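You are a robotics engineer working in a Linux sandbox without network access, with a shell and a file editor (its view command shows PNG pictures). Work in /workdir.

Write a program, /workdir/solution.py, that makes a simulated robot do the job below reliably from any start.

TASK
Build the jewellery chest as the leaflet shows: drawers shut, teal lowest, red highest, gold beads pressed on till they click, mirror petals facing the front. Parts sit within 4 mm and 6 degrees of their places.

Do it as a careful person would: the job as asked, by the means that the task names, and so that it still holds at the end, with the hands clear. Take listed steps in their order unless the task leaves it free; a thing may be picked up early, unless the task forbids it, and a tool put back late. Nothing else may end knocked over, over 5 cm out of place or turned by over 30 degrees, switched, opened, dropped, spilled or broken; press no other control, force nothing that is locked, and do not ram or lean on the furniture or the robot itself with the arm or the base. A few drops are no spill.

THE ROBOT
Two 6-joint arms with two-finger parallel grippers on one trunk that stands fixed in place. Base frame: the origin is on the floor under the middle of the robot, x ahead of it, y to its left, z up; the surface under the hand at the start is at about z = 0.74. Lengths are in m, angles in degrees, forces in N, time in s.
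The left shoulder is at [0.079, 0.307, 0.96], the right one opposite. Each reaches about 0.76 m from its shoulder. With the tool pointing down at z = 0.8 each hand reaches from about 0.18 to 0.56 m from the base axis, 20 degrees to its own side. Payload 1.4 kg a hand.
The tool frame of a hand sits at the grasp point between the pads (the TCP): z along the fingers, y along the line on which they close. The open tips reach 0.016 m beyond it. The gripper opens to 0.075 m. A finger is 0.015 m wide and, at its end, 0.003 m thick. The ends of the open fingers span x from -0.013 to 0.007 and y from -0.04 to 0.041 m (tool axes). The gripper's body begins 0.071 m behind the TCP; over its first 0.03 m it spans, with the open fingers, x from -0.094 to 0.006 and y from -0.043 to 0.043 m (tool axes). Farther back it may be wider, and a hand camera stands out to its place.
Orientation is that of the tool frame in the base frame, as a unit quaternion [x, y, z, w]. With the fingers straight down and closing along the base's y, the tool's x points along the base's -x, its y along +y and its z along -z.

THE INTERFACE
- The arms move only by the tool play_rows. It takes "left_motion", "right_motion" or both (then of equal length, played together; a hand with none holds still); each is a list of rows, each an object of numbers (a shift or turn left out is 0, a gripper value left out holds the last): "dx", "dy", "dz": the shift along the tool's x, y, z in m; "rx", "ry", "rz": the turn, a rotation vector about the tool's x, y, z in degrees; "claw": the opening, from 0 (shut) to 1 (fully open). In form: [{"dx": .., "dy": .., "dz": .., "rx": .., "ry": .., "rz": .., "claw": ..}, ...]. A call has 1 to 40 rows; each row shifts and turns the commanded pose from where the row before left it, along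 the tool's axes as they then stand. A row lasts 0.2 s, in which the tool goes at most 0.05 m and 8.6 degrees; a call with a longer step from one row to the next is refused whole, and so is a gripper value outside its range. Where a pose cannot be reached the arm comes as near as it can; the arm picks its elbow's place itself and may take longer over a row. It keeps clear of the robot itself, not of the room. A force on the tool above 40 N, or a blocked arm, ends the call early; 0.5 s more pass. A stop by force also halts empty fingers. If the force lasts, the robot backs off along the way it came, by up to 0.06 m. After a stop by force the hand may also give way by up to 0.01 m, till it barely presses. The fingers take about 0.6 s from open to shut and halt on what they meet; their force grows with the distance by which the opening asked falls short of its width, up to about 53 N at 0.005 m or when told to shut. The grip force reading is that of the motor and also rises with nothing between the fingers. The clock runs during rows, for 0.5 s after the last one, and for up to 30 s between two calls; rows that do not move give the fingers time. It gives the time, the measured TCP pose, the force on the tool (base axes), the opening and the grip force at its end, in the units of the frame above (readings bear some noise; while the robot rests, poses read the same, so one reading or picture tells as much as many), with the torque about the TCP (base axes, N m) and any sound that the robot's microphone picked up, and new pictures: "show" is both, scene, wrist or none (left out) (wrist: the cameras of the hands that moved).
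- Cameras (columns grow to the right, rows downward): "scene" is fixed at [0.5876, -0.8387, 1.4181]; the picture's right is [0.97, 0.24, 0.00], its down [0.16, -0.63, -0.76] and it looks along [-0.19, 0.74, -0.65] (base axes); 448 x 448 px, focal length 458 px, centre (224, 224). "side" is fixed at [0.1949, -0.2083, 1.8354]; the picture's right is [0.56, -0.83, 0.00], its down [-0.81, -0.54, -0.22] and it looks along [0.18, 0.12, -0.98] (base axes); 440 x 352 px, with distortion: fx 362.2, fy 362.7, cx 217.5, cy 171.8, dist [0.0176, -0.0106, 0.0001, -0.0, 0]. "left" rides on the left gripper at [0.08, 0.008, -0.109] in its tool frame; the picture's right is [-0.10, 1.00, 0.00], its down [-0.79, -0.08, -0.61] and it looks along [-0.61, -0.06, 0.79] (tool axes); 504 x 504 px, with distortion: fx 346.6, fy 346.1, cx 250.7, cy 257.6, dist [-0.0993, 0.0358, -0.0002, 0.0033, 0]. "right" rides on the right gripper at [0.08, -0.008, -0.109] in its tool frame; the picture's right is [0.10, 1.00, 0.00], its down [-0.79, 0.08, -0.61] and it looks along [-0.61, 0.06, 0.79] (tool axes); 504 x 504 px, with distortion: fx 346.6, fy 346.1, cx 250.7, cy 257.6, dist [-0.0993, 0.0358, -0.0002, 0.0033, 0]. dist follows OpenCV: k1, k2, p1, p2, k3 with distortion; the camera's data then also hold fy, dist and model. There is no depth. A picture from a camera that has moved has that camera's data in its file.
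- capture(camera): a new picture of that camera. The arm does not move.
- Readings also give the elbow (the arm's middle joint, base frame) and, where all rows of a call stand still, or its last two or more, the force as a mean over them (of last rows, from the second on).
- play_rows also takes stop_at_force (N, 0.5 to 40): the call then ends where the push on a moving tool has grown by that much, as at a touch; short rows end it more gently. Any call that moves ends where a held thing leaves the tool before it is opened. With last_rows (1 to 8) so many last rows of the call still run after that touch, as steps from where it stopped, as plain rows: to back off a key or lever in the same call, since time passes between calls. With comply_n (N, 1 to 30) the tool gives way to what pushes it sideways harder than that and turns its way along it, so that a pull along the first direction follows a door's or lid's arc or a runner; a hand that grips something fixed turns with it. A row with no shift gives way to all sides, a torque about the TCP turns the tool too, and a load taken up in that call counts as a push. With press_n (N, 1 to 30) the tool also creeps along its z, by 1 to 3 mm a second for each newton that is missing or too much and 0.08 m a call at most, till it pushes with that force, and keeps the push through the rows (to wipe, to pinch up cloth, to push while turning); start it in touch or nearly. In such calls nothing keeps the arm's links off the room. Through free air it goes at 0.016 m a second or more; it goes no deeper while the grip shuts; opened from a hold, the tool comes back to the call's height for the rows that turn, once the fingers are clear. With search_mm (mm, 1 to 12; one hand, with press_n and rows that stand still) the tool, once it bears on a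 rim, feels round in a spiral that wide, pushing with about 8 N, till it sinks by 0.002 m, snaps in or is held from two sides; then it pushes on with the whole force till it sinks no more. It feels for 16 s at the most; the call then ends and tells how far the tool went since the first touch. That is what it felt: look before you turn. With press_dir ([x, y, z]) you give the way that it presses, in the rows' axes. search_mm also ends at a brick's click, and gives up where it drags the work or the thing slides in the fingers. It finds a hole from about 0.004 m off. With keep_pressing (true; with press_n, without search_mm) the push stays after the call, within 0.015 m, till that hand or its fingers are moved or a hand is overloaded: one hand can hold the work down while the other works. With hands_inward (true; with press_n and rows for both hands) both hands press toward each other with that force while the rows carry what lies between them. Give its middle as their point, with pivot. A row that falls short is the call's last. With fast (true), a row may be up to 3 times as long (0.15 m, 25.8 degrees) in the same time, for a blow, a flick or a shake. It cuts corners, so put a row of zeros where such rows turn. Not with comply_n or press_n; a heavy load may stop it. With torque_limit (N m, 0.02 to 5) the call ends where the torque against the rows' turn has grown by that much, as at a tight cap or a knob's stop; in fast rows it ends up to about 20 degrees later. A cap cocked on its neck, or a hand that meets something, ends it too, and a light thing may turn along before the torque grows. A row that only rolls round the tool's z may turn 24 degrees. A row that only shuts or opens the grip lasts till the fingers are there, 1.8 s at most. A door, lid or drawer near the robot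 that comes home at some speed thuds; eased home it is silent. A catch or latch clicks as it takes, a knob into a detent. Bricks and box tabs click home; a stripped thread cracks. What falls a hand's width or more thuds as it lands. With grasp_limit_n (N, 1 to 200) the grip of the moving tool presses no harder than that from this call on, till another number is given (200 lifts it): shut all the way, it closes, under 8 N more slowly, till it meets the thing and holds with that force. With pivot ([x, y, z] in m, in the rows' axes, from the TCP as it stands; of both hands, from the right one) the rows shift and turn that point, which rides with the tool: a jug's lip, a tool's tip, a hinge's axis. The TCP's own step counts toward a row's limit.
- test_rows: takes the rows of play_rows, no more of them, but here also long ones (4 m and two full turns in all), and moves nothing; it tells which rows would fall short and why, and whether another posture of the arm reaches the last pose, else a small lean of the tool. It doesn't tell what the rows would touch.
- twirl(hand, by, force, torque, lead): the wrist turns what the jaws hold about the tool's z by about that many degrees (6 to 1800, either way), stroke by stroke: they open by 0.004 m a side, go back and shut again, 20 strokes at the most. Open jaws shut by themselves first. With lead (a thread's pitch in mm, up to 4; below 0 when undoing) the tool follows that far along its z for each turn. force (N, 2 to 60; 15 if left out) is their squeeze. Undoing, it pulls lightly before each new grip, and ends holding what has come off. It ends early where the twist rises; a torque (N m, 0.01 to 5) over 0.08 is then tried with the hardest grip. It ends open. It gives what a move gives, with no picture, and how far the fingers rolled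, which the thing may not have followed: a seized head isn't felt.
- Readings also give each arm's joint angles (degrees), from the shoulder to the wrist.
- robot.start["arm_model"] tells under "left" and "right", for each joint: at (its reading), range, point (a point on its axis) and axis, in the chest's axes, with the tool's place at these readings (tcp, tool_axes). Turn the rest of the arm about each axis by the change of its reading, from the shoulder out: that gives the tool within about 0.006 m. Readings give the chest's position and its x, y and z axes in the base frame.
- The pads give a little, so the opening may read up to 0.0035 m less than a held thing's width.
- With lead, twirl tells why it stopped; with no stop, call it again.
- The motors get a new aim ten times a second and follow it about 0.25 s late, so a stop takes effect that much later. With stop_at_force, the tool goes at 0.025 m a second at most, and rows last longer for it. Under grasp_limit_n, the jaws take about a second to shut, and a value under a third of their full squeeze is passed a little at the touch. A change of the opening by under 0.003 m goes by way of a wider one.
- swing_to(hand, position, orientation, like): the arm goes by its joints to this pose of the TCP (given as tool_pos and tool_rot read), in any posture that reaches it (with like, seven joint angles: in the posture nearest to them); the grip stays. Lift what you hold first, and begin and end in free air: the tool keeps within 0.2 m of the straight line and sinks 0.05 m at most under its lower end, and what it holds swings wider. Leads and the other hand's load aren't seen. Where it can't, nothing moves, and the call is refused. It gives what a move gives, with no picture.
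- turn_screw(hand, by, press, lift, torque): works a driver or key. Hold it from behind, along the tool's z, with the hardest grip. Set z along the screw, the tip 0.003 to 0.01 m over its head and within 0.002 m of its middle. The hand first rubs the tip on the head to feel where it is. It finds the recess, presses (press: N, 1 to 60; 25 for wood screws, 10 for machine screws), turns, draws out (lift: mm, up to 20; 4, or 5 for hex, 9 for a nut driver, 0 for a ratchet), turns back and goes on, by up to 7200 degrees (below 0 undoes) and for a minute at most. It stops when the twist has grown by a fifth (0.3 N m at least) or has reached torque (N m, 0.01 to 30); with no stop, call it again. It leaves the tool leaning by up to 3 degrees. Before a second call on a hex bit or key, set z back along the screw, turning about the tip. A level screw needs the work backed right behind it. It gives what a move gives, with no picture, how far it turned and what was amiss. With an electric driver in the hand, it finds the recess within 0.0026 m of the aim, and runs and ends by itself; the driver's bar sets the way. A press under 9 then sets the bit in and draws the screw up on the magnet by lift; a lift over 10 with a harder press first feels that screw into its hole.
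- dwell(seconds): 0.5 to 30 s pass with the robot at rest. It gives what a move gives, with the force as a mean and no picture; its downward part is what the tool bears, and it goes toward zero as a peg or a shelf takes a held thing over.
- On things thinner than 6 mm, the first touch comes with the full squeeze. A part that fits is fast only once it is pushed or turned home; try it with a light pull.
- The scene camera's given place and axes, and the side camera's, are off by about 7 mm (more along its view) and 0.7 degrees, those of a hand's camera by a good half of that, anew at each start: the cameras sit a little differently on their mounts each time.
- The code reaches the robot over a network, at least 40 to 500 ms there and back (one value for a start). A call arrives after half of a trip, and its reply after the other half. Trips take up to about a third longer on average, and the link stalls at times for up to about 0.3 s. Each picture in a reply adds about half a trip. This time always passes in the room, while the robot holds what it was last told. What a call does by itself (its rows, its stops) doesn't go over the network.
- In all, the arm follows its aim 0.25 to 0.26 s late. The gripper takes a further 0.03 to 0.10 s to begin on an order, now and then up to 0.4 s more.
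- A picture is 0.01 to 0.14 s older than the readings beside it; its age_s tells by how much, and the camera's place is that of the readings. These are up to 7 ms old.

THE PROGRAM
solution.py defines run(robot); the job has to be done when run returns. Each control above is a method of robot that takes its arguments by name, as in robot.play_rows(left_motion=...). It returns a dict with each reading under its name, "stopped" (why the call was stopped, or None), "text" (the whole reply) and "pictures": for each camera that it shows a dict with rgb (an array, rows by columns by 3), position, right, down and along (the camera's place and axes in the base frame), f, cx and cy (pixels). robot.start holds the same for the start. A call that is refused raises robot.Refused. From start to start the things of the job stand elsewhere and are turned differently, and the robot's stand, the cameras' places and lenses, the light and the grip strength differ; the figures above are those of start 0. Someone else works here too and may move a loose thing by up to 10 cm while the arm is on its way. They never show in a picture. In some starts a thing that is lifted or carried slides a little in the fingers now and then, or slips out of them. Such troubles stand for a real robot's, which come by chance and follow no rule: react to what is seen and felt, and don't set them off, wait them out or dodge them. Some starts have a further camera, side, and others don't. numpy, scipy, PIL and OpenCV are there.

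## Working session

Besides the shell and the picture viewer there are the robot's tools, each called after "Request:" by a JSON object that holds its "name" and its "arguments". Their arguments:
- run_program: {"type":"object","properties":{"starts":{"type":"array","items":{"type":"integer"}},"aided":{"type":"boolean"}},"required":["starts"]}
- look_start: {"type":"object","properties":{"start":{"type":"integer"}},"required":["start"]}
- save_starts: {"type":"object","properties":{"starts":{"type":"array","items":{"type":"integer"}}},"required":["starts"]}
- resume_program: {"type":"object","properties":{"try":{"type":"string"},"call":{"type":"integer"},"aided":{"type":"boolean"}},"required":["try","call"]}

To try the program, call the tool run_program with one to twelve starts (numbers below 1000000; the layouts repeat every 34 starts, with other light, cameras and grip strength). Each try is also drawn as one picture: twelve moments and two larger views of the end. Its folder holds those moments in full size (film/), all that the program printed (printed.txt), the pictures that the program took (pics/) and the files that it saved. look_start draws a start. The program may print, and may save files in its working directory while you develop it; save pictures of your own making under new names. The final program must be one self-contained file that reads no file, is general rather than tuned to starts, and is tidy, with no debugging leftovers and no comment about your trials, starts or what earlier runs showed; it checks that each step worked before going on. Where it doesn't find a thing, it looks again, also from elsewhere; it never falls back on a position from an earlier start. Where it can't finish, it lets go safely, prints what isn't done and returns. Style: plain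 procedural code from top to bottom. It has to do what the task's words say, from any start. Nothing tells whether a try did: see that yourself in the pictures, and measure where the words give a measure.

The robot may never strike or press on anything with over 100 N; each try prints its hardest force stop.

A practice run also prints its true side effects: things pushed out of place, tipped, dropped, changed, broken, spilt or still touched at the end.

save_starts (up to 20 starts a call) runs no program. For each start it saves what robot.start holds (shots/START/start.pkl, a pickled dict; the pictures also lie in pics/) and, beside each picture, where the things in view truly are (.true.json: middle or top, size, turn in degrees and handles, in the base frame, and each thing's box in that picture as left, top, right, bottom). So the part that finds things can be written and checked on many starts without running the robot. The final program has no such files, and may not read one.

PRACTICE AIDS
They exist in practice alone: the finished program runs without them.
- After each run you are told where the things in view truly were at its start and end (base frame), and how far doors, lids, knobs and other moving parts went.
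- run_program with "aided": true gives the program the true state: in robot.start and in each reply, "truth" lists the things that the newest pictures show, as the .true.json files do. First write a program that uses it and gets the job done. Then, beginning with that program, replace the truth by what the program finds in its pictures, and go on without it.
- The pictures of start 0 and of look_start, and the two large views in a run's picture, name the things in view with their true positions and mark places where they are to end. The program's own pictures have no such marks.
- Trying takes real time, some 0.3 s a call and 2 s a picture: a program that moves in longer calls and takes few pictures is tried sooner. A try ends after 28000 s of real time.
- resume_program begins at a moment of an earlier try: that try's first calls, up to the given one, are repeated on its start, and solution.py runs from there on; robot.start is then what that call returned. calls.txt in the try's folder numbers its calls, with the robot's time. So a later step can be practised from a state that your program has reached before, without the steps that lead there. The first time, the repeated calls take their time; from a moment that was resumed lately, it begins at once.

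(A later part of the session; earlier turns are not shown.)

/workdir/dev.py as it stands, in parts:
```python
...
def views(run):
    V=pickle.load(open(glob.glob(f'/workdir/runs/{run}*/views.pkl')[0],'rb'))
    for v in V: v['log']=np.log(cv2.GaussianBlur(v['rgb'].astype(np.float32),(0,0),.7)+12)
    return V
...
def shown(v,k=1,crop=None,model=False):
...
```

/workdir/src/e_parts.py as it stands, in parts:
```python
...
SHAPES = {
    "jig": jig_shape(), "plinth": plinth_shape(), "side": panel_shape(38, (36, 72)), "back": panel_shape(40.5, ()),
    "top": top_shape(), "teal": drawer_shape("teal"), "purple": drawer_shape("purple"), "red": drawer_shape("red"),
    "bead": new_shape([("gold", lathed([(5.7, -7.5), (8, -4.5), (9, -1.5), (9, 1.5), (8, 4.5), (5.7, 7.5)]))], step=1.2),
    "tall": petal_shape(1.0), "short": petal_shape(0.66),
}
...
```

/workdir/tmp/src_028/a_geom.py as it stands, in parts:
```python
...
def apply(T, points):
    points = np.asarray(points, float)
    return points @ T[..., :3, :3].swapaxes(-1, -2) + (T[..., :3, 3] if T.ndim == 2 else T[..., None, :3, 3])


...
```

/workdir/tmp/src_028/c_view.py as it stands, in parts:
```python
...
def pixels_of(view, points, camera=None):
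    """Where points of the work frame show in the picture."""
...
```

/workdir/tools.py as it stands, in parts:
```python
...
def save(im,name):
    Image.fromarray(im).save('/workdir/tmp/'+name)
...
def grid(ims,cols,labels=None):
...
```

```bash
cd /workdir && W=150 ./lg 031_start38 "===== second bead" 400 | awk '/===== first short/{exit} 1' | grep 'push\|inspect\|tip\|=====\|shove\|False' | cut -c1-120;  W=150 ./lg 031_start38 "===== tall" 60 | cut -c1-170
```

```text
1012 ===== second bead
  1064 stroke r [8 -0.3 0.2 0.2 -0.1 -0.1]  tip [8 -0.4 0.2]
  1064 shove 3.52
  1064   push [1.7 -0.2 0.1 -0.5 0.1 -0.1] lead [5 0.2 -3.1 -0.1 0.5 0.3] F [-3.4, 0.1, 1.7]
  1065   push [3.9 -0.5 1.2 -1 0 -0.4] lead [8.5 0.3 -4.2 0.6 0.5 0.7] F [-8.9, -0.3, 4.8]
 1070 inspect 0.67 [-0.7 -0.5 1 0 0 0]
1070 ===== third bead
  1126 stroke r [7.1 -0.9 -0.5 -0.1 0.3 0.2]  tip [7 -0.8 -0.6]
  1126 shove 4.45
  1127   push [6.1 0 3.7 0.3 -0.5 0.2] lead [0.5 -0.1 -6.6 -0.8 1 0] F [-4.1, 0.1, 0.1]
 1141 inspect 0.22 [-0.2 0.3 0.9 0 0 0]
1260 ===== tall petal
1260 plan tall petal 2.1s [('left', -1, 0, 55, 0.3, 0.0, -1.0, 5), ('right', 7, 0, -2, -1.0, 0.0, 0.3, 5), ('left', -7, 0, 57, 1.0, 0.0, 0.0, 5)]
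1260 > pick tall petal
 1277 look#82 l  [-6.4 -1.7 -0.6 0 0 -0.3]
 1277 fit 82 tall [0.9 0.2 0.2 0.6 0.2 0.7] 0.79
  1287 claw left 0.00 -> 6.20
1289 > hand_over tall petal
 1300 look#83 r  [-6.4 0.6 0.7 0.1 -0.2 -0.3]
 1300 fit 83 tall [-0.4 6 -3.4 1.1 0 0.4] 0.90
 1305 look#84 r  [-5.7 0.2 1.6 0 -0.3 -0.4]
 1305 fit 84 tall [-2 -0.3 -0.5 -0.1 0.6 0.2] 0.74
  1310 claw right 0.00 -> 6.10
  1312 claw left 28.20 -> 28.10
1314 > hand_over tall petal
 1332 look#85 l  [-4.6 0.6 0.2 -0.2 -0.2 -0.1]
 1332 fit 85 tall [-4.5 -0.2 2.1 -2.6 1.5 0] 0.58
 1338 look#86 l  [-4.9 1.2 0.8 -0.2 0.1 -0.1]
 1338 fit 86 tall [-2.7 0.9 -2.4 -0.2 -1.5 0.5] 0.79
  1344 !! None ['left hand out of reach, approached as far as the arm can: row 7 (row 7: joint 6 at its end (1 is at the shoulder); short by 0.006 m a
   1346 claw left 31.50 -> 31.70
 1348 < grip False 
1348 < hand_over False 
1348 plan tall petal 2.4s [('right', 6, -7, 0, -1.0, -0.0, 0.2, 6), ('left', -7, 0, 49, 1.0, 0.0, 0.0, 5), ('right', 7, 0, 1, -1.0, 0.0, -0.3, 5), ('l
1348 > hand_over tall petal
 1364 look#87 l  [-2.9 0.2 0 -0.2 -0.1 -0.1]
 1364 fit 87 tall [2.1 -6.2 -3.4 -0.3 1.1 -0.9] 0.66
1376 < hand_over False 
1376 plan tall petal 1.5s [('right', 0, -6, -4, -1.0, -0.0, 0.2, 6), ('left', -7, 0, 57, 1.0, 0.0, 0.0, 5)]
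1376 > hand_over tall petal
 1388 look#88 l  [-2.9 0.2 -0.3 -0.1 -0.2 -0.1]
 1388 fit 88 tall [1.9 -2.1 -1.6 0.7 -0.4 -0.3] 0.63
 1397 look#89 l  [-3.4 0.7 -0.1 -0.1 0.1 -0.2]
 1397 fit 89 tall [-0.4 -1.3 1.6 -0.2 1.2 -0.1] 0.82
  1405 claw left 0.00 -> 6.20
  1407 claw right 28.30 -> 28.10
1409 > put tall petal T[18 0 152.5 0 0 -90]
 1427 > take_aim tall petal T[18 0 152.5 0 0 -90]
  1431 look#90 r  [-5.1 -0.8 -0.6 0 0 -0.4]
  1431 look#91 l UNPLACED None
  1431 fit 91 top [0 0 0 0 0 0] 0.00
  1431 fit 90 top [2.3 -0.4 0.2 0 0.1 0] 0.78
  1431 fit 90 tall [-0.8 1.5 -6.1 -3 0.2 0.1] 0.81
 1437 > peck tall petal T[18 0 152.5 0 0 -90] arr
  1439 stroke l [0.6 -0.3 -2.9 -0.2 -0.4 -0.2]  tip [1.1 -0.6 -2.8]
  1439 > rub left [0 0 -1] -3
  1444 stroke l [-0.5 0.3 -2.6 -0.4 -0.9 -0.1]  tip [0.6 -0.2 -2.6]
  1444 > rub left [0 0 -1] -3
  1450 stroke l [-1 -0.5 -2.4 -0.2 -0.5 -0.4]  tip [-0.4 -0.7 -2.4]
  1450 > rub left [0 0 -1] -3
  1455 stroke l [0.9 -0.8 -2.4 -0.6 -1.3 0]  tip [2.5 -1.6 -2.4]
  1455 > rub left [0 0 -1] -3
  1458 pecked [3.4 -0.5 7.8 -0.8 -1.9 0.2]
 1458 < peck False 
 1462 > take_aim tall petal T[18 0 152.5 0 0 -90]
  1467 look#92 r  [-5.2 0.3 -1.1 0 0.1 0.2]
  1467 look#93 l UNPLACED None
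  1467 fit 93 top [0 0 0 0 0 0] 0.00
  1467 fit 92 top [0.4 0.8 -0.1 0 0 -0.4] 0.61
  1467 fit 92 tall [0.2 -3.3 3 -1.1 0 0] 0.87
 1472 > peck tall petal T[18 0 152.5 0 0 -90] arr
```

```bash
cd /workdir && python - <<'E'
exec(open('/workdir/dev.py').read())
V=views('031_start38')
def z(i,k=3,r=84):
    v=V[i]; cam,b=v['fits'][-1]; sh=SHAPES[b[0][0]]; c=pixels_of(dict(v,pose=cam),apply(b[0][1],(sh['low']+sh['high'])/2)); c=np.clip(c,r,504-r)
    return shown(v,k,crop=(c[0]-r,c[1]-r,c[0]+r,c[1]+r))[:500,:500]
I=[59,60,61,62,83,85,86,87,88,89,90,92]
save(grid([z(i) for i in I],4,[str(i) for i in I]),'a.png')
E
awk '/===== tall/{on=1} on' runs/031_start38/log.txt | awk '$1>1470' | grep -v 'stroke . \[[^t]*$' | cut -c1-120 | head -24;  W=150 ./lg 031_start38 "===== first short" 400 | awk '/===== tall/{exit} 1' | grep -v '> \|look#' | cut -c1-120
```

```text
 1472 > peck tall petal T[18 0 152.5 0 0 -90] arr
  1474 stroke l [0.3 -0.5 0 -1 -1.4 -0.4]  tip [2.1 -1.8 0.1]
  1474 > rub left [0 0 -1] -3
  1480 stroke l [0.5 0.6 -0.1 -0.9 -1.3 -0.4]  tip [2.1 -0.6 0]
  1480 > rub left [0 0 -1] -3
  1485 stroke l [-3.2 1.9 -7.4 0 0.3 -0.1]  tip [-3.5 2 -7.4]
  1485 pecked [-4.1 3.6 3.1 0 0.3 -0.1]
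 1485 > drive tall petal T[18 0 152.5 0 0 -90]
  1485 shove 5.14
  1486   push [-3.1 -1.3 -3.8 -0.4 -0.6 -0.3] lead [2 -0.2 -9.8 0.7 1.4 0.5] F [4.3, -1.8, 2.1]
  1487   push [-2.5 -0.8 -4.3 -0.6 -0.3 0] lead [2.6 -0.2 -13.2 1 1.4 0.4] F [2.5, -0.9, 0.7]
  1488   push [-2.5 -0.2 -4.8 -0.5 -0.5 0] lead [3.5 -0.4 -17.3 1.1 1.7 0.4] F [-0.9, -0.6, 2.3]
  1489   push [-2.4 -0.8 -5.4 -0.5 -0.5 -0.3] lead [4.3 0.4 -18.3 1.3 1.8 0.6] F [-5.5, 2.6, 1.1]
 1489 > let_go left 28.20
  1491 claw left 28.20 -> 27.90
  1494 !! None ['heard: thud']
1494 > seat tall petal T[18 0 152.5 0 0 -90]
 1494 look#94 r  [-5.1 0.7 -1.7 0 -0.2 0]
 1494 fit 94 top [0.7 0.5 0.2 0 0.1 -0.1] 0.63
 1494 fit 94 tall [0 -0.2 -6.8 1.3 0.1 0.1] 0.36
 1502 look#95 l  [-5.6 1.5 -0.5 -0.2 0.1 -0.5]
 1502 fit 95 top [0.1 -0.1 -0.7 -0.1 -0.1 -0.1] 0.54
 1502 fit 95 tall [0.2 0.3 -0.7 -0.3 0.1 0] 0.24
 1506 look#96 r UNPLACED None
1141 ===== first short petal
1141 plan first short petal 2.1s [('right', 0, -4, 31, 0.0, 0.5, -0.9, 26)]
 1153 fit 74 short [0.6 0.2 -0.1 -0.4 -0.1 0.6] 1.00
  1177 fit 76 top [3.3 0.1 -0.1 0 0.2 0.2] 0.90
  1177 fit 75 top [1 1 0.1 0 0.1 -0.3] 0.82
  1177 fit 76 75 short [-1.5 0.4 1.4 0.1 -0.2 0.1] 0.80
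  1190 stroke r [-0.1 0.9 -8.5 0.2 0 0.1]  tip [0 1 -8.5]
  1190 pecked [-0.1 1 2 0.2 0 0.1]
  1190 shove 4.02
  1191   push [1.1 -2.1 -2.4 -0.1 -0.3 -0.4] lead [-1.1 3.2 -1 0.1 -0.3 0] F [2.0, 0.4, 1.6]
  1192   push [1.6 -0.3 -2.6 -0.1 -0.6 -0.1] lead [-2 2.2 -3.3 0.1 0.2 -0.1] F [1.7, 0.8, 2.7]
  1193   push [1.4 -0.5 -3 -0.1 -1 -0.3] lead [-2.5 2.5 -7.1 0.2 0.8 0.2] F [-1.7, -0.4, 3.2]
  1194   push [0.6 0.2 -3.2 -0.2 -0.8 -0.1] lead [-2.3 2 -8.4 0.3 1 0.1] F [-1.3, -0.5, 1.3]
 1198 fit 77 top [1 1.6 0.1 0 0.1 -0.7] 0.68
 1198 fit 77 short [0.6 0.7 -2 -1 1 0.1] 0.93
 1198 inspect -2.01 [0.6 0.7 -2 -1 1 0.1]
1198 ===== second short petal
1198 plan second short petal 1.4s [('right', 0, -5, 30, 0.0, 0.7, -0.7, 26)]
 1216 fit 78 short [-0.1 0.3 0.2 -0.1 0.1 0.7] 0.94
  1241 fit 80 top [2.3 0.4 0.8 0 0 0.2] 0.74
  1241 fit 79 top [1.5 0.9 0.1 0 0 -0.5] 0.56
  1241 fit 80 79 short [-4.8 1.5 4.1 0.5 -1.8 0.2] 0.72
  1252 stroke r [0 -0.5 -7.6 0.1 -0.3 0]  tip [0.2 -0.4 -7.6]
  1252 pecked [0.1 -0.4 2.9 0.1 -0.3 0]
  1252 shove 4.86
  1253   push [2.5 0.3 -0.7 -0.2 -0.9 -0.1] lead [-3.6 0.3 -11.5 0 1.2 -0.2] F [0.6, 0.9, 3.0]
  1254   push [4 0.3 -0.9 0.1 -1.5 -0.4] lead [-6.2 0.1 -16.2 -0.2 2.2 0.1] F [-1.9, -2.7, 1.7]
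  1255   push [3 0.4 -0.9 0.1 -1.2 -0.2] lead [-6.8 -0.1 -17.3 -0.3 2.5 0.1] F [-1.5, -0.9, 1.8]
 1260 fit 81 top [1.3 0.5 0.1 -0.1 0 -0.2] 0.63
 1260 fit 81 short [0.2 0.1 -1.1 0.2 -0.2 0.6] 0.81
 1260 inspect 1.68 [0.2 0.1 1.7 0.2 -0.2 0.6]
```

View /workdir/tmp/a.png

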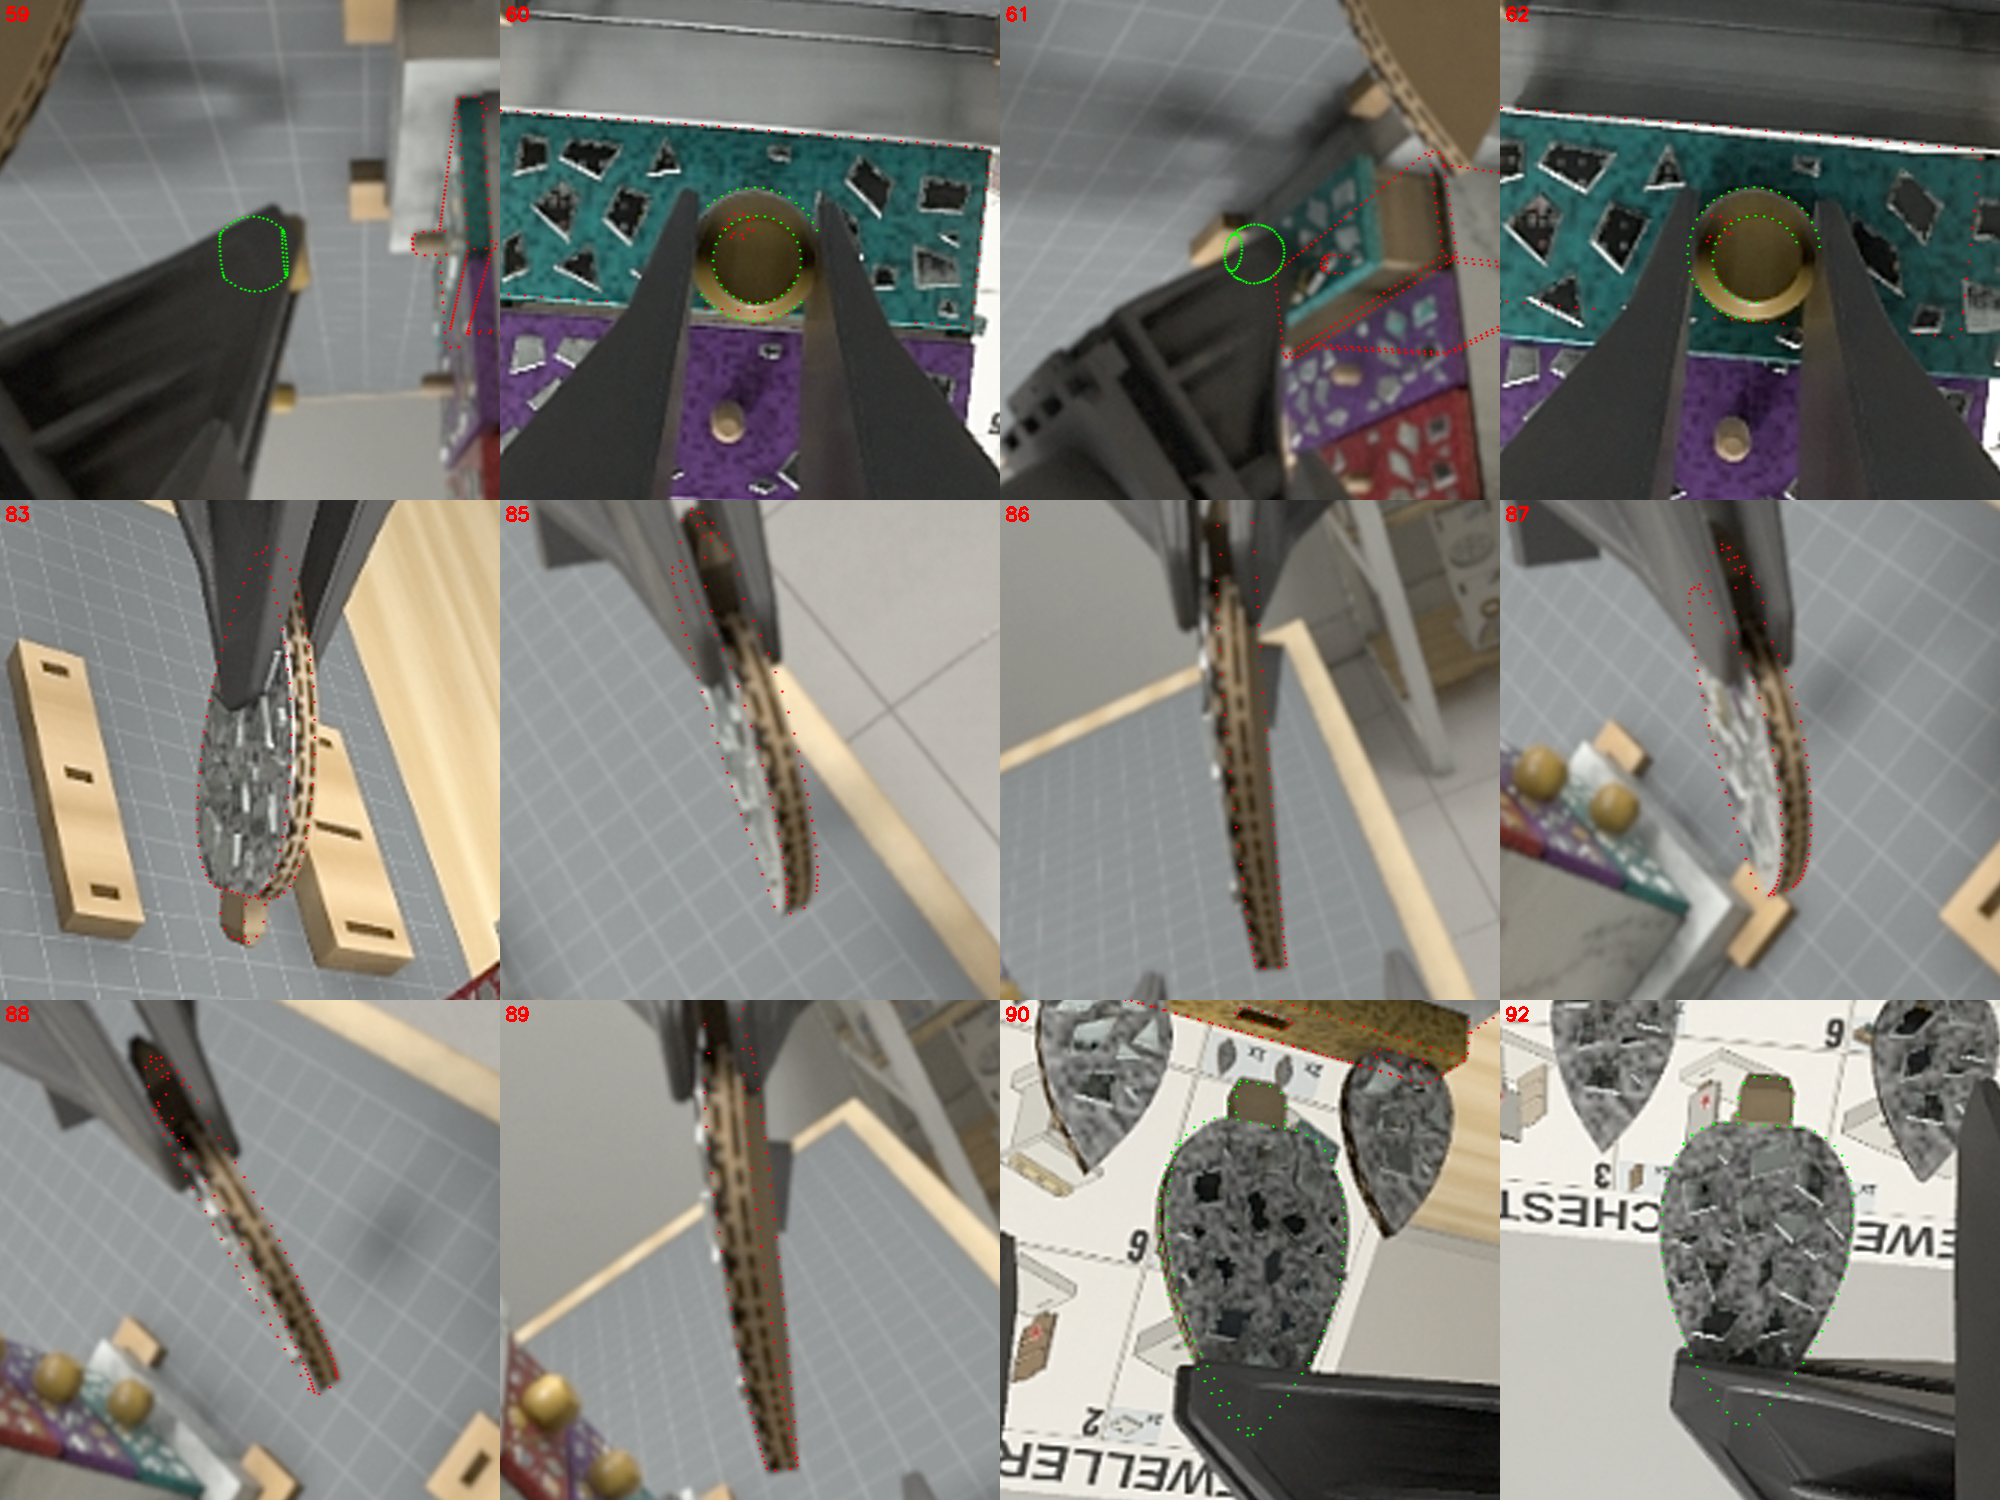

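```bash
cd /workdir && W=170 ./lg 031_start35 "===== teal" 400 | grep -v '  push\|look#' | head -32; W=170 ./lg 031_start36 "===== teal" 400 | grep -v '  push\|look#' | head -14; W=150 ./lg 031_start41 "===== second" 400 | grep -v 'look#' | head -64
```

```text
469 ===== teal drawer
469 plan teal drawer 3.4s [('right', 25, -38, 36, -0.4, 0.0, -0.9, 3), ('left', 13, 38, 33, 0.8, 0.0, -0.6, 3)]
469 > pick teal drawer
 481 fit 35 teal [0.2 0.2 0 0.1 0.1 0] 0.69
  485 claw right 0.00 -> 2.20
487 > hand_over teal drawer
 501 fit 36 teal [-0.3 0 1.6 1.7 0.7 1.1] 0.78
 512 fit 37 teal [2.5 -0.6 -0.4 -0.5 0.7 -0.7] 0.83
  522 claw left 0.00 -> 2.00
  525 claw right 24.20 -> 24.20
527 > put teal drawer T[-36.5 0 22 0 0 0]
 543 > take_aim teal drawer T[-36.5 0 22 0 0 0]
  550 fit 39 plinth [-0.2 0.1 0.1 -0.1 0 0.2] 0.82
  550 fit 38 plinth [-0.1 -0.9 0.1 0 0.1 0.4] 0.81
  550 fit 39 38 teal [-4 -0.3 0.7 0 -2.2 0] 0.77
 557 > peck teal drawer T[-36.5 0 22 0 0 0] arr
  559 stroke l [14.3 0.1 1.2 0 0.1 -0.2]  tip [14.1 -0.1 1.1]
  559 pecked [-52.4 0.2 1.9 0 0.1 -0.2]
 559 > drive teal drawer T[-36.5 0 22 0 0 0]
  559 shove 17.43
  564 claw left 24.00 -> 24.20
567 > seat teal drawer T[-36.5 0 22 0 0 0]
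 567 fit 40 plinth [0.7 -0.8 0.1 0 0 0] 0.82
 567 fit 40 teal [-0.9 -0.2 -0.3 -0.1 0.2 0] 0.87
 567 inspect 35.20 [-35.2 -0.2 -0.3 -0.1 0.2 0]
 567 > press teal drawer
  585 !! None ["left hand out of reach, approached as far as the arm can: row 2 (row 2: the arm would meet the robot's body; short by 0.004 m and 0.0 degrees)"] [-70.1 43
 585 < press False 
585 < seat False cpu 3.5
585 > find teal drawer
 601 fit 41 teal [0.6 -0.4 0 0.2 0.1 -0.3] 0.82
601 plan teal drawer 1.4s [('right', 13, -38, 33, 0.8, 0.0, -0.6, 3)]
467 ===== teal drawer
467 plan teal drawer 2.0s [('right', -21, 0, 23, 0.6, 0.0, -0.8, 6)]
467 > pick teal drawer
 483 !! None ["right hand out of reach, approached as far as the arm can: row 1 (row 1: the arm would meet the robot's body; short by 0.008 m and 1.0 degrees)"] [-23.4 30
483 < pick False 
483 > find teal drawer
 491 fit 36 teal [0 0.1 0 -0.1 -0.1 -0.1] 0.91
491 plan teal drawer 0.3s [('right', -21, 0, 23, 0.6, 0.0, -0.8, 6)]
491 > pick teal drawer
 498 !! None ["right hand out of reach, approached as far as the arm can: row 2 (row 2: the arm would meet the robot's body; short by 0.006 m and 0.0 degrees)"] [19.6 -15
498 < pick False 
498 > find teal drawer
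 503 fit 37 teal [-0.1 -0.1 0 -0.2 0 -0.1] 0.88
503 plan teal drawer 0.3s [('right', -21, 0, 23, 0.6, 0.0, -0.8, 6)]
125 ===== second side panel
125 plan second side panel 0.7s [('left', -24, 0, 95, 0.7, 0.0, -0.7, 5), ('right', 24, 0, 95, -1.0, 0.0, -0.3, 5)]
125 > pick second side panel
 134 fit 15 side [0.2 0.2 0 0.1 0.2 0.4] 0.87
  141 claw left 0.00 -> 4.40
143 > hand_over second side panel
 160 fit 16 side [-0.2 0.5 1.8 0 0.5 -0.2] 0.81
 168 fit 17 side [0.1 0.2 0.2 0.3 0.1 -0.3] 0.79
  173 claw right 0.00 -> 4.10
  175 claw left 26.40 -> 26.20
177 > put second side panel T[1.5 -44 22 0 0 180]
 190 > take_aim second side panel T[1.5 -44 22 0 0 180]
  196 fit 19 plinth [1.1 0.6 1.1 0.1 -0.1 -0.3] 0.91
  196 fit 18 plinth [-0.7 0 0 -0.1 -0.1 -0.1] 0.94
  196 fit 19 18 side [1.6 1.1 -1.7 0.5 0 -0.1] 0.77
 212 > peck second side panel T[1.5 -44 22 0 0 180] arr
  214 stroke r [0.7 -0.3 -6.1 0.1 -0.5 -0.4]  tip [1.6 -0.4 -5.8]
  214 pecked [1.5 -0.4 9.2 0.1 -0.5 -0.4]
 214 > drive second side panel T[1.5 -44 22 0 0 180]
  214 shove 11.15
  215   push [0.5 -0.7 -5.4 0.1 0.1 -0.3] lead [-3.7 -0.7 -4.8 -0.1 0.2 0] F [-0.4, -0.1, 0.1]
  216   push [0.2 -0.1 -8.2 0.1 -0.2 -0.5] lead [-3.7 -1.1 -7.3 -0.1 0.4 0.3] F [-0.7, -0.1, 0.4]
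  217   push [0.5 -0.7 -9 0.2 -0.4 -0.4] lead [-4.2 -0.5 -9.3 -0.3 0.8 0.4] F [-1.7, -0.6, 3.8]
  218   push [0.9 -0.4 -9.2 0.2 -1 -0.4] lead [-4.9 -0.7 -13.8 -0.4 1.5 0.6] F [-3.0, -0.8, 5.0]
  219   push [1.2 -0.5 -9.4 0.2 -1.2 -0.6] lead [-5.6 -0.5 -14.9 -0.4 2.1 0.9] F [-2.6, -1.2, 4.6]
  221 claw right 26.30 -> 26.20
223 > seat second side panel T[1.5 -44 22 0 0 180]
 231 fit 20 plinth [0.7 -0.5 0 0.1 0 -0.6] 0.86
 231 fit 20 side [0.1 0.1 -1.6 -0.2 0.1 -0.1] 1.00
 231 inspect -0.71 [0.1 0.1 -0.7 -0.2 0.1 -0.1]
231 ===== back panel
231 plan back panel 2.5s [('left', -24, 0, 95, 0.3, 0.0, -1.0, 5), ('right', 24, 0, 52, -1.0, 0.0, -0.0, 5), ('left', -24, 0, 14, 0.3, 0.0, 1.0, 5), (
231 > pick back panel
 246 fit 21 back [-0.3 -0.1 0 -0.1 0.1 -0.4] 0.82
  253 claw left 0.00 -> 4.40
256 > hand_over back panel
 270 fit 22 back [-0.8 0.9 0.2 0.1 0.3 -0.3] 0.93
 279 fit 23 back [0.6 0.9 -3 1.4 0 0] 0.81
  289 claw right 0.00 -> 4.40
  292 claw left 26.40 -> 26.20
294 > hand_over back panel
 312 fit 24 back [-3.2 -3.8 -2.7 1.2 -0.7 0.8] 0.82
 319 fit 25 back [-0.2 0.9 0.6 0.2 -0.7 -0.4] 0.59
  326 claw left 0.00 -> 4.30
  328 claw right 26.40 -> 26.40
330 > hand_over back panel
 348 fit 26 back [0.2 0.5 0 -1.3 0.1 0] 0.74
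 356 fit 27 back [0.4 0.1 -0.7 0.3 -0.1 0.2] 0.82
  361 claw right 0.00 -> 4.20
  363 claw left 26.20 -> 26.30
366 > put back panel T[37 0 22 0 0 90]
393 < put False cpu 3.4
393 plan back panel 0.9s [('right', 0, 0, 94, 0.7, 0.0, -0.7, 4)]
393 > put back panel T[37 0 22 0 0 90]
410 < put False 
410 plan back panel 1.0s [('right', 0, 0, 94, 0.7, 0.0, -0.7, 4)]
410 > put back panel T[37 0 22 0 0 90]
432 < put False 
432 > set_down back panel
  452 claw right 18.30 -> 18.10
```

```bash
cd /workdir && wc -l src/*.py && cat src/a_geom.py src/b_arm.py src/e_parts.py
```

```text
   84 src/a_geom.py
  121 src/b_arm.py
  119 src/c_view.py
  102 src/d_shape.py
   81 src/e_parts.py
  254 src/f_move.py
  143 src/g_look.py
  129 src/h_fit.py
  100 src/i_find.py
   36 src/j_survey.py
  164 src/k_plan.py
  292 src/l_act.py
   74 src/m_run.py
 1699 total
import numpy as np
import cv2
from scipy import ndimage
from scipy.spatial import ConvexHull
from scipy.spatial.transform import Rotation

# Lengths are in mm, angles in degrees, poses are 4 x 4 matrices.  The work frame is that of the
# project board: the origin lies on its surface under the middle of the plinth's jig, x points
# away from the robot and z up.

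HANDS = ("left", "right")
OTHER = {"left": "right", "right": "left"}
X, Y, Z = np.eye(3)


# ---------------------------------------------------------------- poses (single or stacked)

def turn(vector):
    """Rotation matrix of a rotation vector."""
    vector = np.array(vector, float)
    return Rotation.from_rotvec(vector.reshape(-1, 3), degrees=True).as_matrix().reshape(vector.shape + (3,))


def turn_of(R):
    """Rotation vector of a rotation matrix."""
    return Rotation.from_matrix(R[..., :3, :3].reshape(-1, 3, 3)).as_rotvec(degrees=True).reshape(R.shape[:-2] + (3,))


def pose(position=(0, 0, 0), R=np.eye(3)):
    position = np.asarray(position, float)
    T = np.zeros(np.broadcast_shapes(position.shape[:-1], R.shape[:-2]) + (4, 4))
    T[..., :3, :3], T[..., :3, 3], T[..., 3, 3] = R, position, 1
    return T


def inverse(T):
    return np.linalg.inv(T)


def apply(T, points):
    points = np.asarray(points, float)
    return points @ T[..., :3, :3].swapaxes(-1, -2) + (T[..., :3, 3] if T.ndim == 2 else T[..., None, :3, 3])


def shifted(T, shift):
    return pose(T[..., :3, 3] + shift, T[..., :3, :3])


def nudged(T, step):
    """T shifted by step[:3] and turned about its own origin by step[3:], in the outer axes."""
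    step = np.asarray(step, float)
    return pose(T[..., :3, 3] + step[..., :3], turn(step[..., 3:]) @ T[..., :3, :3])


def difference(A, B):
    """The step that nudges B to A."""
    return np.concatenate([A[..., :3, 3] - B[..., :3, 3],
                           turn_of(A[..., :3, :3] @ B[..., :3, :3].swapaxes(-1, -2))], -1)


def length(vector):
    return np.linalg.norm(vector, axis=-1)


def unit(vector):
    return vector / length(vector)[..., None]


def cross(a, b):
    """Cross product along the last axis; much quicker than numpy's for small arrays."""
    return a[..., [1, 2, 0]] * b[..., [2, 0, 1]] - a[..., [2, 0, 1]] * b[..., [1, 2, 0]]


def tool_pose(position, yaw=0.0, pitch=0.0, roll=0.0):
    """Fingers down, pitched away from the hand camera, then turned about the vertical."""
    return pose(position, turn(Z * yaw) @ turn(-Y * pitch) @ turn(X * roll) @ np.diag([-1.0, 1, -1]))


def part_pose(position, yaw=0.0):
    return pose(position, turn(Z * yaw))


def yaw_of(T):
    return float(np.degrees(np.arctan2(T[1, 0], T[0, 0])))


# ---------------------------------------------------------------- the arms and their errors

# Joint angles count from the posture with the upper arm upright and the forearm and the fingers
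# pointing ahead.  LINKS leads from each joint to the next in that posture, and last to the TCP.
AXES = np.array([Z, Y, Y, Y, Z, X])
LINKS = np.array([[20, 0, 0], [0, 0, 264], [245, 0, 60], [74, 0, 0], [0, 0, 0], [166.3, 0, -44]])
TOOL = turn(Y * 90)
# The elbow is kept well bent: nearly straight, it is not where its reading says.
LIMITS = np.array([[-140, 140], [-88, 118], [-54, 85], [-88, 88], [-88, 88], [-118, 118]])
STRAIGHT_ELBOW = -76.2

# What is learnt about an arm from its camera's pictures, with its spread before the first one:
# joint offsets, sag per N m, place and tilt of the arm's base, and the camera's seat on the hand.
OFFSET, SAG, BASE, SEAT = slice(0, 6), slice(6, 12), slice(12, 18), slice(18, 24)
USUAL_ERROR = np.r_[np.zeros(6), 0, 0.04, 0.08, 0.3, 1.0, 0, np.zeros(12)]
ERROR_SPREAD = np.r_[0.7, 0.8, 0.8, 3.5, 2, 3, 0.001, 0.04, 0.06, 0.3, 0.5, 0.001,
                     80, 100, 8, 0.5, 1.0, 1.5, 4, 4, 4, 0.4, 0.4, 0.4]


def new_arm(start, hand):
    chest = pose(1000 * np.array(start["chest position"]), np.array(start["chest axes"], float).T)
    foot = apply(chest, 1000 * np.array(start["arm_model"][hand]["point"][0]) * [1, 1, 0])
    reading = read_pose(start, hand)
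    return {"name": hand, "foot": pose(foot, turn(turn_of(chest))), "board": np.eye(4),
            "camera": inverse(reading) @ given_pose(start["pictures"][hand]),
            "error": USUAL_ERROR.copy(), "usual": USUAL_ERROR.copy(), "doubt": np.diag(ERROR_SPREAD ** 2),
            "spread": ERROR_SPREAD.copy(), "sightings": []}


def read_pose(reply, hand):
    return pose(1000 * np.array(reply[hand + "_tool_pos"]), Rotation.from_quat(reply[hand + "_tool_rot"]).as_matrix())


def given_pose(picture):
    axes = np.array([picture["right"], picture["down"], picture["along"]], float).T
    return pose(1000 * np.array(picture["position"], float), turn(turn_of(axes)))


def forward(base, q):
    """Tool pose at joint angles q, and the pose of each link with its origin in its joint."""
    turns, T, links = pose(R=turn(np.asarray(q)[..., None] * AXES)), base, []
    for i in range(6):
        links.append(T @ turns[..., i, :, :])
        T = links[-1] @ pose(LINKS[i])
    return T @ pose(R=TOOL), np.stack(links, -3)


def joints_for(base, T):
    """Joint angles for a tool pose.  Beyond reach the elbow's angle goes on past straight."""
    T = inverse(base) @ T @ pose(R=TOOL.T) @ pose(-LINKS[5])
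    x, y, z = np.moveaxis(T[..., :3, 3], -1, 0)
    swivel = np.degrees(np.arctan2(y, x))
    R = turn(-swivel[..., None] * Z) @ T[..., :3, :3]
    dip, side = np.arctan2(-R[..., 2, 0], R[..., 0, 0]), np.arcsin(np.clip(R[..., 1, 0], -1, 1))
    roll = np.arctan2(-R[..., 1, 2], R[..., 1, 1])
    out, up = np.hypot(x, y) - LINKS[0, 0] - LINKS[3, 0] * np.cos(dip), z + LINKS[3, 0] * np.sin(dip)
    upper, fore = length(LINKS[1]), length(LINKS[2])
    cosine = (out ** 2 + up ** 2 - upper ** 2 - fore ** 2) / (2 * upper * fore)
    bend = np.arccos(np.clip(cosine, -1, 1))
    shoulder = np.degrees(np.arctan2(out, up) - np.arctan2(fore * np.sin(bend), upper + fore * np.cos(bend)))
    elbow = np.degrees(bend) + STRAIGHT_ELBOW
    return np.stack([swivel, shoulder, elbow - 100 * np.maximum(cosine - 1, 0), np.degrees(dip) - shoulder - elbow,
                     np.degrees(side), np.degrees(roll)], -1)


def gravity_torques(q):
    tool, links = forward(np.eye(4), q)
    points, axes = links[..., :3, 3], (links[..., :3, :3] @ AXES[..., None])[..., 0]
    shares = np.array([[0, .5, .5, 0, 0, 0], [0, 0, .5, .5, 0, 0], [0, 0, 0, .3, .7, 0], [0, 0, 0, 0, 0, 1]])
    centres = np.concatenate([shares @ points, apply(tool, [[-40, 0, -90]])], -2)
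    borne = np.triu(np.ones((6, 5)), -1) * 9.81 * np.array([1.3, 1.0, 0.4, 0.4, 0.6])
    return (axes * cross(borne @ centres - borne.sum(1)[:, None] * points, -Z)).sum(-1) / 1000


def true_base(arm):
    return inverse(arm["board"]) @ nudged(arm["foot"], arm["error"][BASE])


def bend_of(arm, q):
    """How far the joints truly are from their readings."""
    return arm["error"][OFFSET] + arm["error"][SAG] * gravity_torques(q)


def camera_seat(arm):
    return nudged(np.eye(4), arm["error"][SEAT]) @ arm["camera"]


def twists(points, axes, at):
    """Shift of the point `at` and turn, per degree about each of the axes (as columns)."""
    return np.vstack([np.radians(cross(axes, at - points)).T, axes.T])


def true_camera(arm, q):
    """The camera's pose in the work frame at joint angles as read, and its slopes by the errors."""
    base = true_base(arm)
    tool, links = forward(base, q + bend_of(arm, q))
    camera = tool @ camera_seat(arm)
    by_joint = twists(links[:, :3, 3], (links[:, :3, :3] @ AXES[..., None])[..., 0], camera[:3, 3])
    outer = inverse(arm["board"])[:3, :3]
    by_base, by_seat = (np.hstack([np.vstack([R, 0 * R]), twists(T[None, :3, 3], R.T, camera[:3, 3])])
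                        for T, R in ((base, outer), (tool, tool[:3, :3])))
    return camera, np.hstack([by_joint, by_joint * gravity_torques(q), by_base, by_seat])


def learn_errors(arm):
    """Fits the arm's errors to all sightings: camera poses found on the board, with their weights."""
    for _ in range(4):
        H = np.diag(arm["spread"] ** -2.0)
        g = H @ (arm["usual"] - arm["error"])
        for q, seen, weight in arm["sightings"]:
            camera, A = true_camera(arm, q)
            miss = difference(seen, camera)
            trust = 1 / (1 + miss @ weight @ miss / 30) if len(arm["sightings"]) > 4 else 1
            H, g = H + trust * A.T @ weight @ A, g + trust * A.T @ weight @ miss
        step = np.linalg.solve(H, g)
        arm["error"] = arm["error"] + step
        if np.abs(step).max() < 0.2:
            break
    arm["doubt"] = np.linalg.inv(H)


# ---------------------------------------------------------------- the kit and the hands

def jig_shape():
    arms = (((53, 64), (41, 70)), ((35, 53), (59, 70)))
    return new_shape([("card", box(a * np.array(x), b * np.array(y), (0, 10))) for x, y in arms for a in (-1, 1) for b in (-1, 1)]
                     + [("card", box((2, 52), (122, 264), (0, 17))), ("card", box((-129, -97), (122, 264), (0, 13)))])


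def plinth_shape():
    slots = [((-13.5, 16.5), (41.35, 46.65)), ((-13.5, 16.5), (-46.65, -41.35)), ((34.35, 39.65), (-15, 15))]
    return new_shape([("marble", box((-52, 52), (-58, 58), (0, 22)))], [("slot", box(x, y, (21.95, 22.05))) for x, y in slots])


def tab(half, root, tip):
    """A tab that tapers on all sides towards its tip."""
    return "card", np.vstack([box((-half, half), (-2.4, 2.4), (root, tip + 3 * np.sign(root - tip))),
                              box((1.7 - half, half - 1.7), (-0.5, 0.5), (tip,))])


def panel_shape(half, runners):
    pieces = [("faced", box((-half, half), (-2.5, 2.5), (0, 108.5))), tab(14.5, 0, -15), tab(14.5, 108.5, 115.5)]
    return new_shape(pieces + [("card", box((-31, 31), (-9.5, -2.5), (z - 4, z))) for z in runners])


def top_shape():
    return new_shape([("marble", box((-47, 47), (-55, 55), (0, 11))), ("gold", box((9, 27), (-50, 50), (11, 22)))],
                     [("slot", box((15.25, 20.75), (y - 6.5, y + 6.5), (21.95, 22.05))) for y in (-36.5, 0, 36.5)])


def drawer_shape(colour):
    sides = [np.array([[x, side * y, z] for x, y in ((0, 37), (0, 40), (63, 40), (66.5, 37.5), (66.5, 37)) for z in (0.5, 30.5)])
             for side in (-1, 1)]
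    peg = apply(pose((-5, 0, 16.5), turn(-Y * 90)), lathed([(3, 0), (3, 8), (2, 9.5)], 8))
    return new_shape([(colour, box((-5, 0), (-45, 45), (0, 33))), ("card", box((63.5, 66.5), (-37, 37), (0.5, 30.5))),
                      ("card", box((0, 63.5), (-37, 37), (0.5, 3.5))), ("card", peg)] + [("card", side) for side in sides])


def petal_shape(scale):
    outline = scale * np.array([(10, 0), (15, 2.5), (18.5, 6.5), (20.5, 12.5), (21.3, 20), (20.5, 31.5), (18, 41.5),
                                (13.5, 51.5), (7, 61.5), (0.3, 69)])
    return new_shape([("faced", plate(outline, (-3, 2.5))), tab(6, 0, -10.5)])


def finger_pieces(side, gap=0):
    """From sections of (height, far side, thickness); the side towards the camera is straight."""
    sections = [np.array([[x, side * (y + gap / 2), z] for x in (far, 6.3) for y in (0, thick)])
                for z, far, thick in ((16, -5, 1.6), (-3, -20, 5), (-23, -36, 11), (-42, -58, 20), (-60, -88, 23))]
    return [("hand", np.vstack(pair)) for pair in zip(sections[:-1], sections[1:])]


SHAPES = {
    "jig": jig_shape(), "plinth": plinth_shape(), "side": panel_shape(38, (36, 72)), "back": panel_shape(40.5, ()),
    "top": top_shape(), "teal": drawer_shape("teal"), "purple": drawer_shape("purple"), "red": drawer_shape("red"),
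    "bead": new_shape([("gold", lathed([(5.7, -7.5), (8, -4.5), (9, -1.5), (9, 1.5), (8, 4.5), (5.7, 7.5)]))], step=1.2),
    "tall": petal_shape(1.0), "short": petal_shape(0.66),
}
FINGERS = {side: new_shape(finger_pieces(side), step=3.5) for side in (-1, 1)}
PALM = new_shape([("hand", box((-94, 8), (-44, 44), (-82, -60))), ("hand", box((-78, -10), (-33, 33), (-200, -82)))], step=7)
MOUNT = new_shape([("hand", box((-10, 76), (-13, 13), (-124, -112))), ("hand", box((76, 104), (-20, 20), (-130, -101)))], step=6)

FOREARM = new_shape([("hand", np.vstack([box((-35, 30), (-36, 36), (-35, 75)), box((215, 280), (-36, 36), (25, 95))]))], step=9)
WRIST = new_shape([("hand", box((0, 108), (-36, 36), (-35, 92)))], step=8)
TRUNK = new_shape([("hand", box((-200, 100), (-425, 425), (-175, -100))), ("hand", box((-200, 0), (-130, 130), (-300, 800)))]
                  + [("hand", box((-90, 90), (y - 90, y + 90), (-100, 30))) for y in (-300, 300)], step=100)
TABLE = new_shape([("card", box((-230, 500), (-700, 700), (-60, 0))),
                   ("card", np.vstack([box((122, 390), (-340, 340), (0,)), box((240, 330), (-340, 340), (262,))]))], step=100)

# Where the kit is laid out: kind, place and turn.  Each part is looked for before it is touched.
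LAYOUT = {
    "jig": ("jig", (0, 0, 0), 0), "plinth": ("plinth", (0, 0, 0), 0),
    "first side panel": ("side", (27, 135, 17.5), 0), "second side panel": ("side", (27, 193, 17.5), 0),
    "back panel": ("back", (27, 251, 17.5), 0),
    "tall petal": ("tall", (-113, 135, 13), 0), "first short petal": ("short", (-113, 193, 13), 0),
    "second short petal": ("short", (-113, 251, 13), 0),
    "teal drawer": ("teal", (-128, -165, 0), 0), "purple drawer": ("purple", (2, -165, 0), 0), "red drawer": ("red", (2, -295, 0), 0),
}
# The parts that lie about freely, and where the search for them begins.
STREWN = {"top": ("top", (-60, 370, 0), 0), "first bead": ("bead", (-108, -265, 7.5), 0),
          "second bead": ("bead", (-108, -315, 7.5), 0), "third bead": ("bead", (-108, -365, 7.5), 0)}
```

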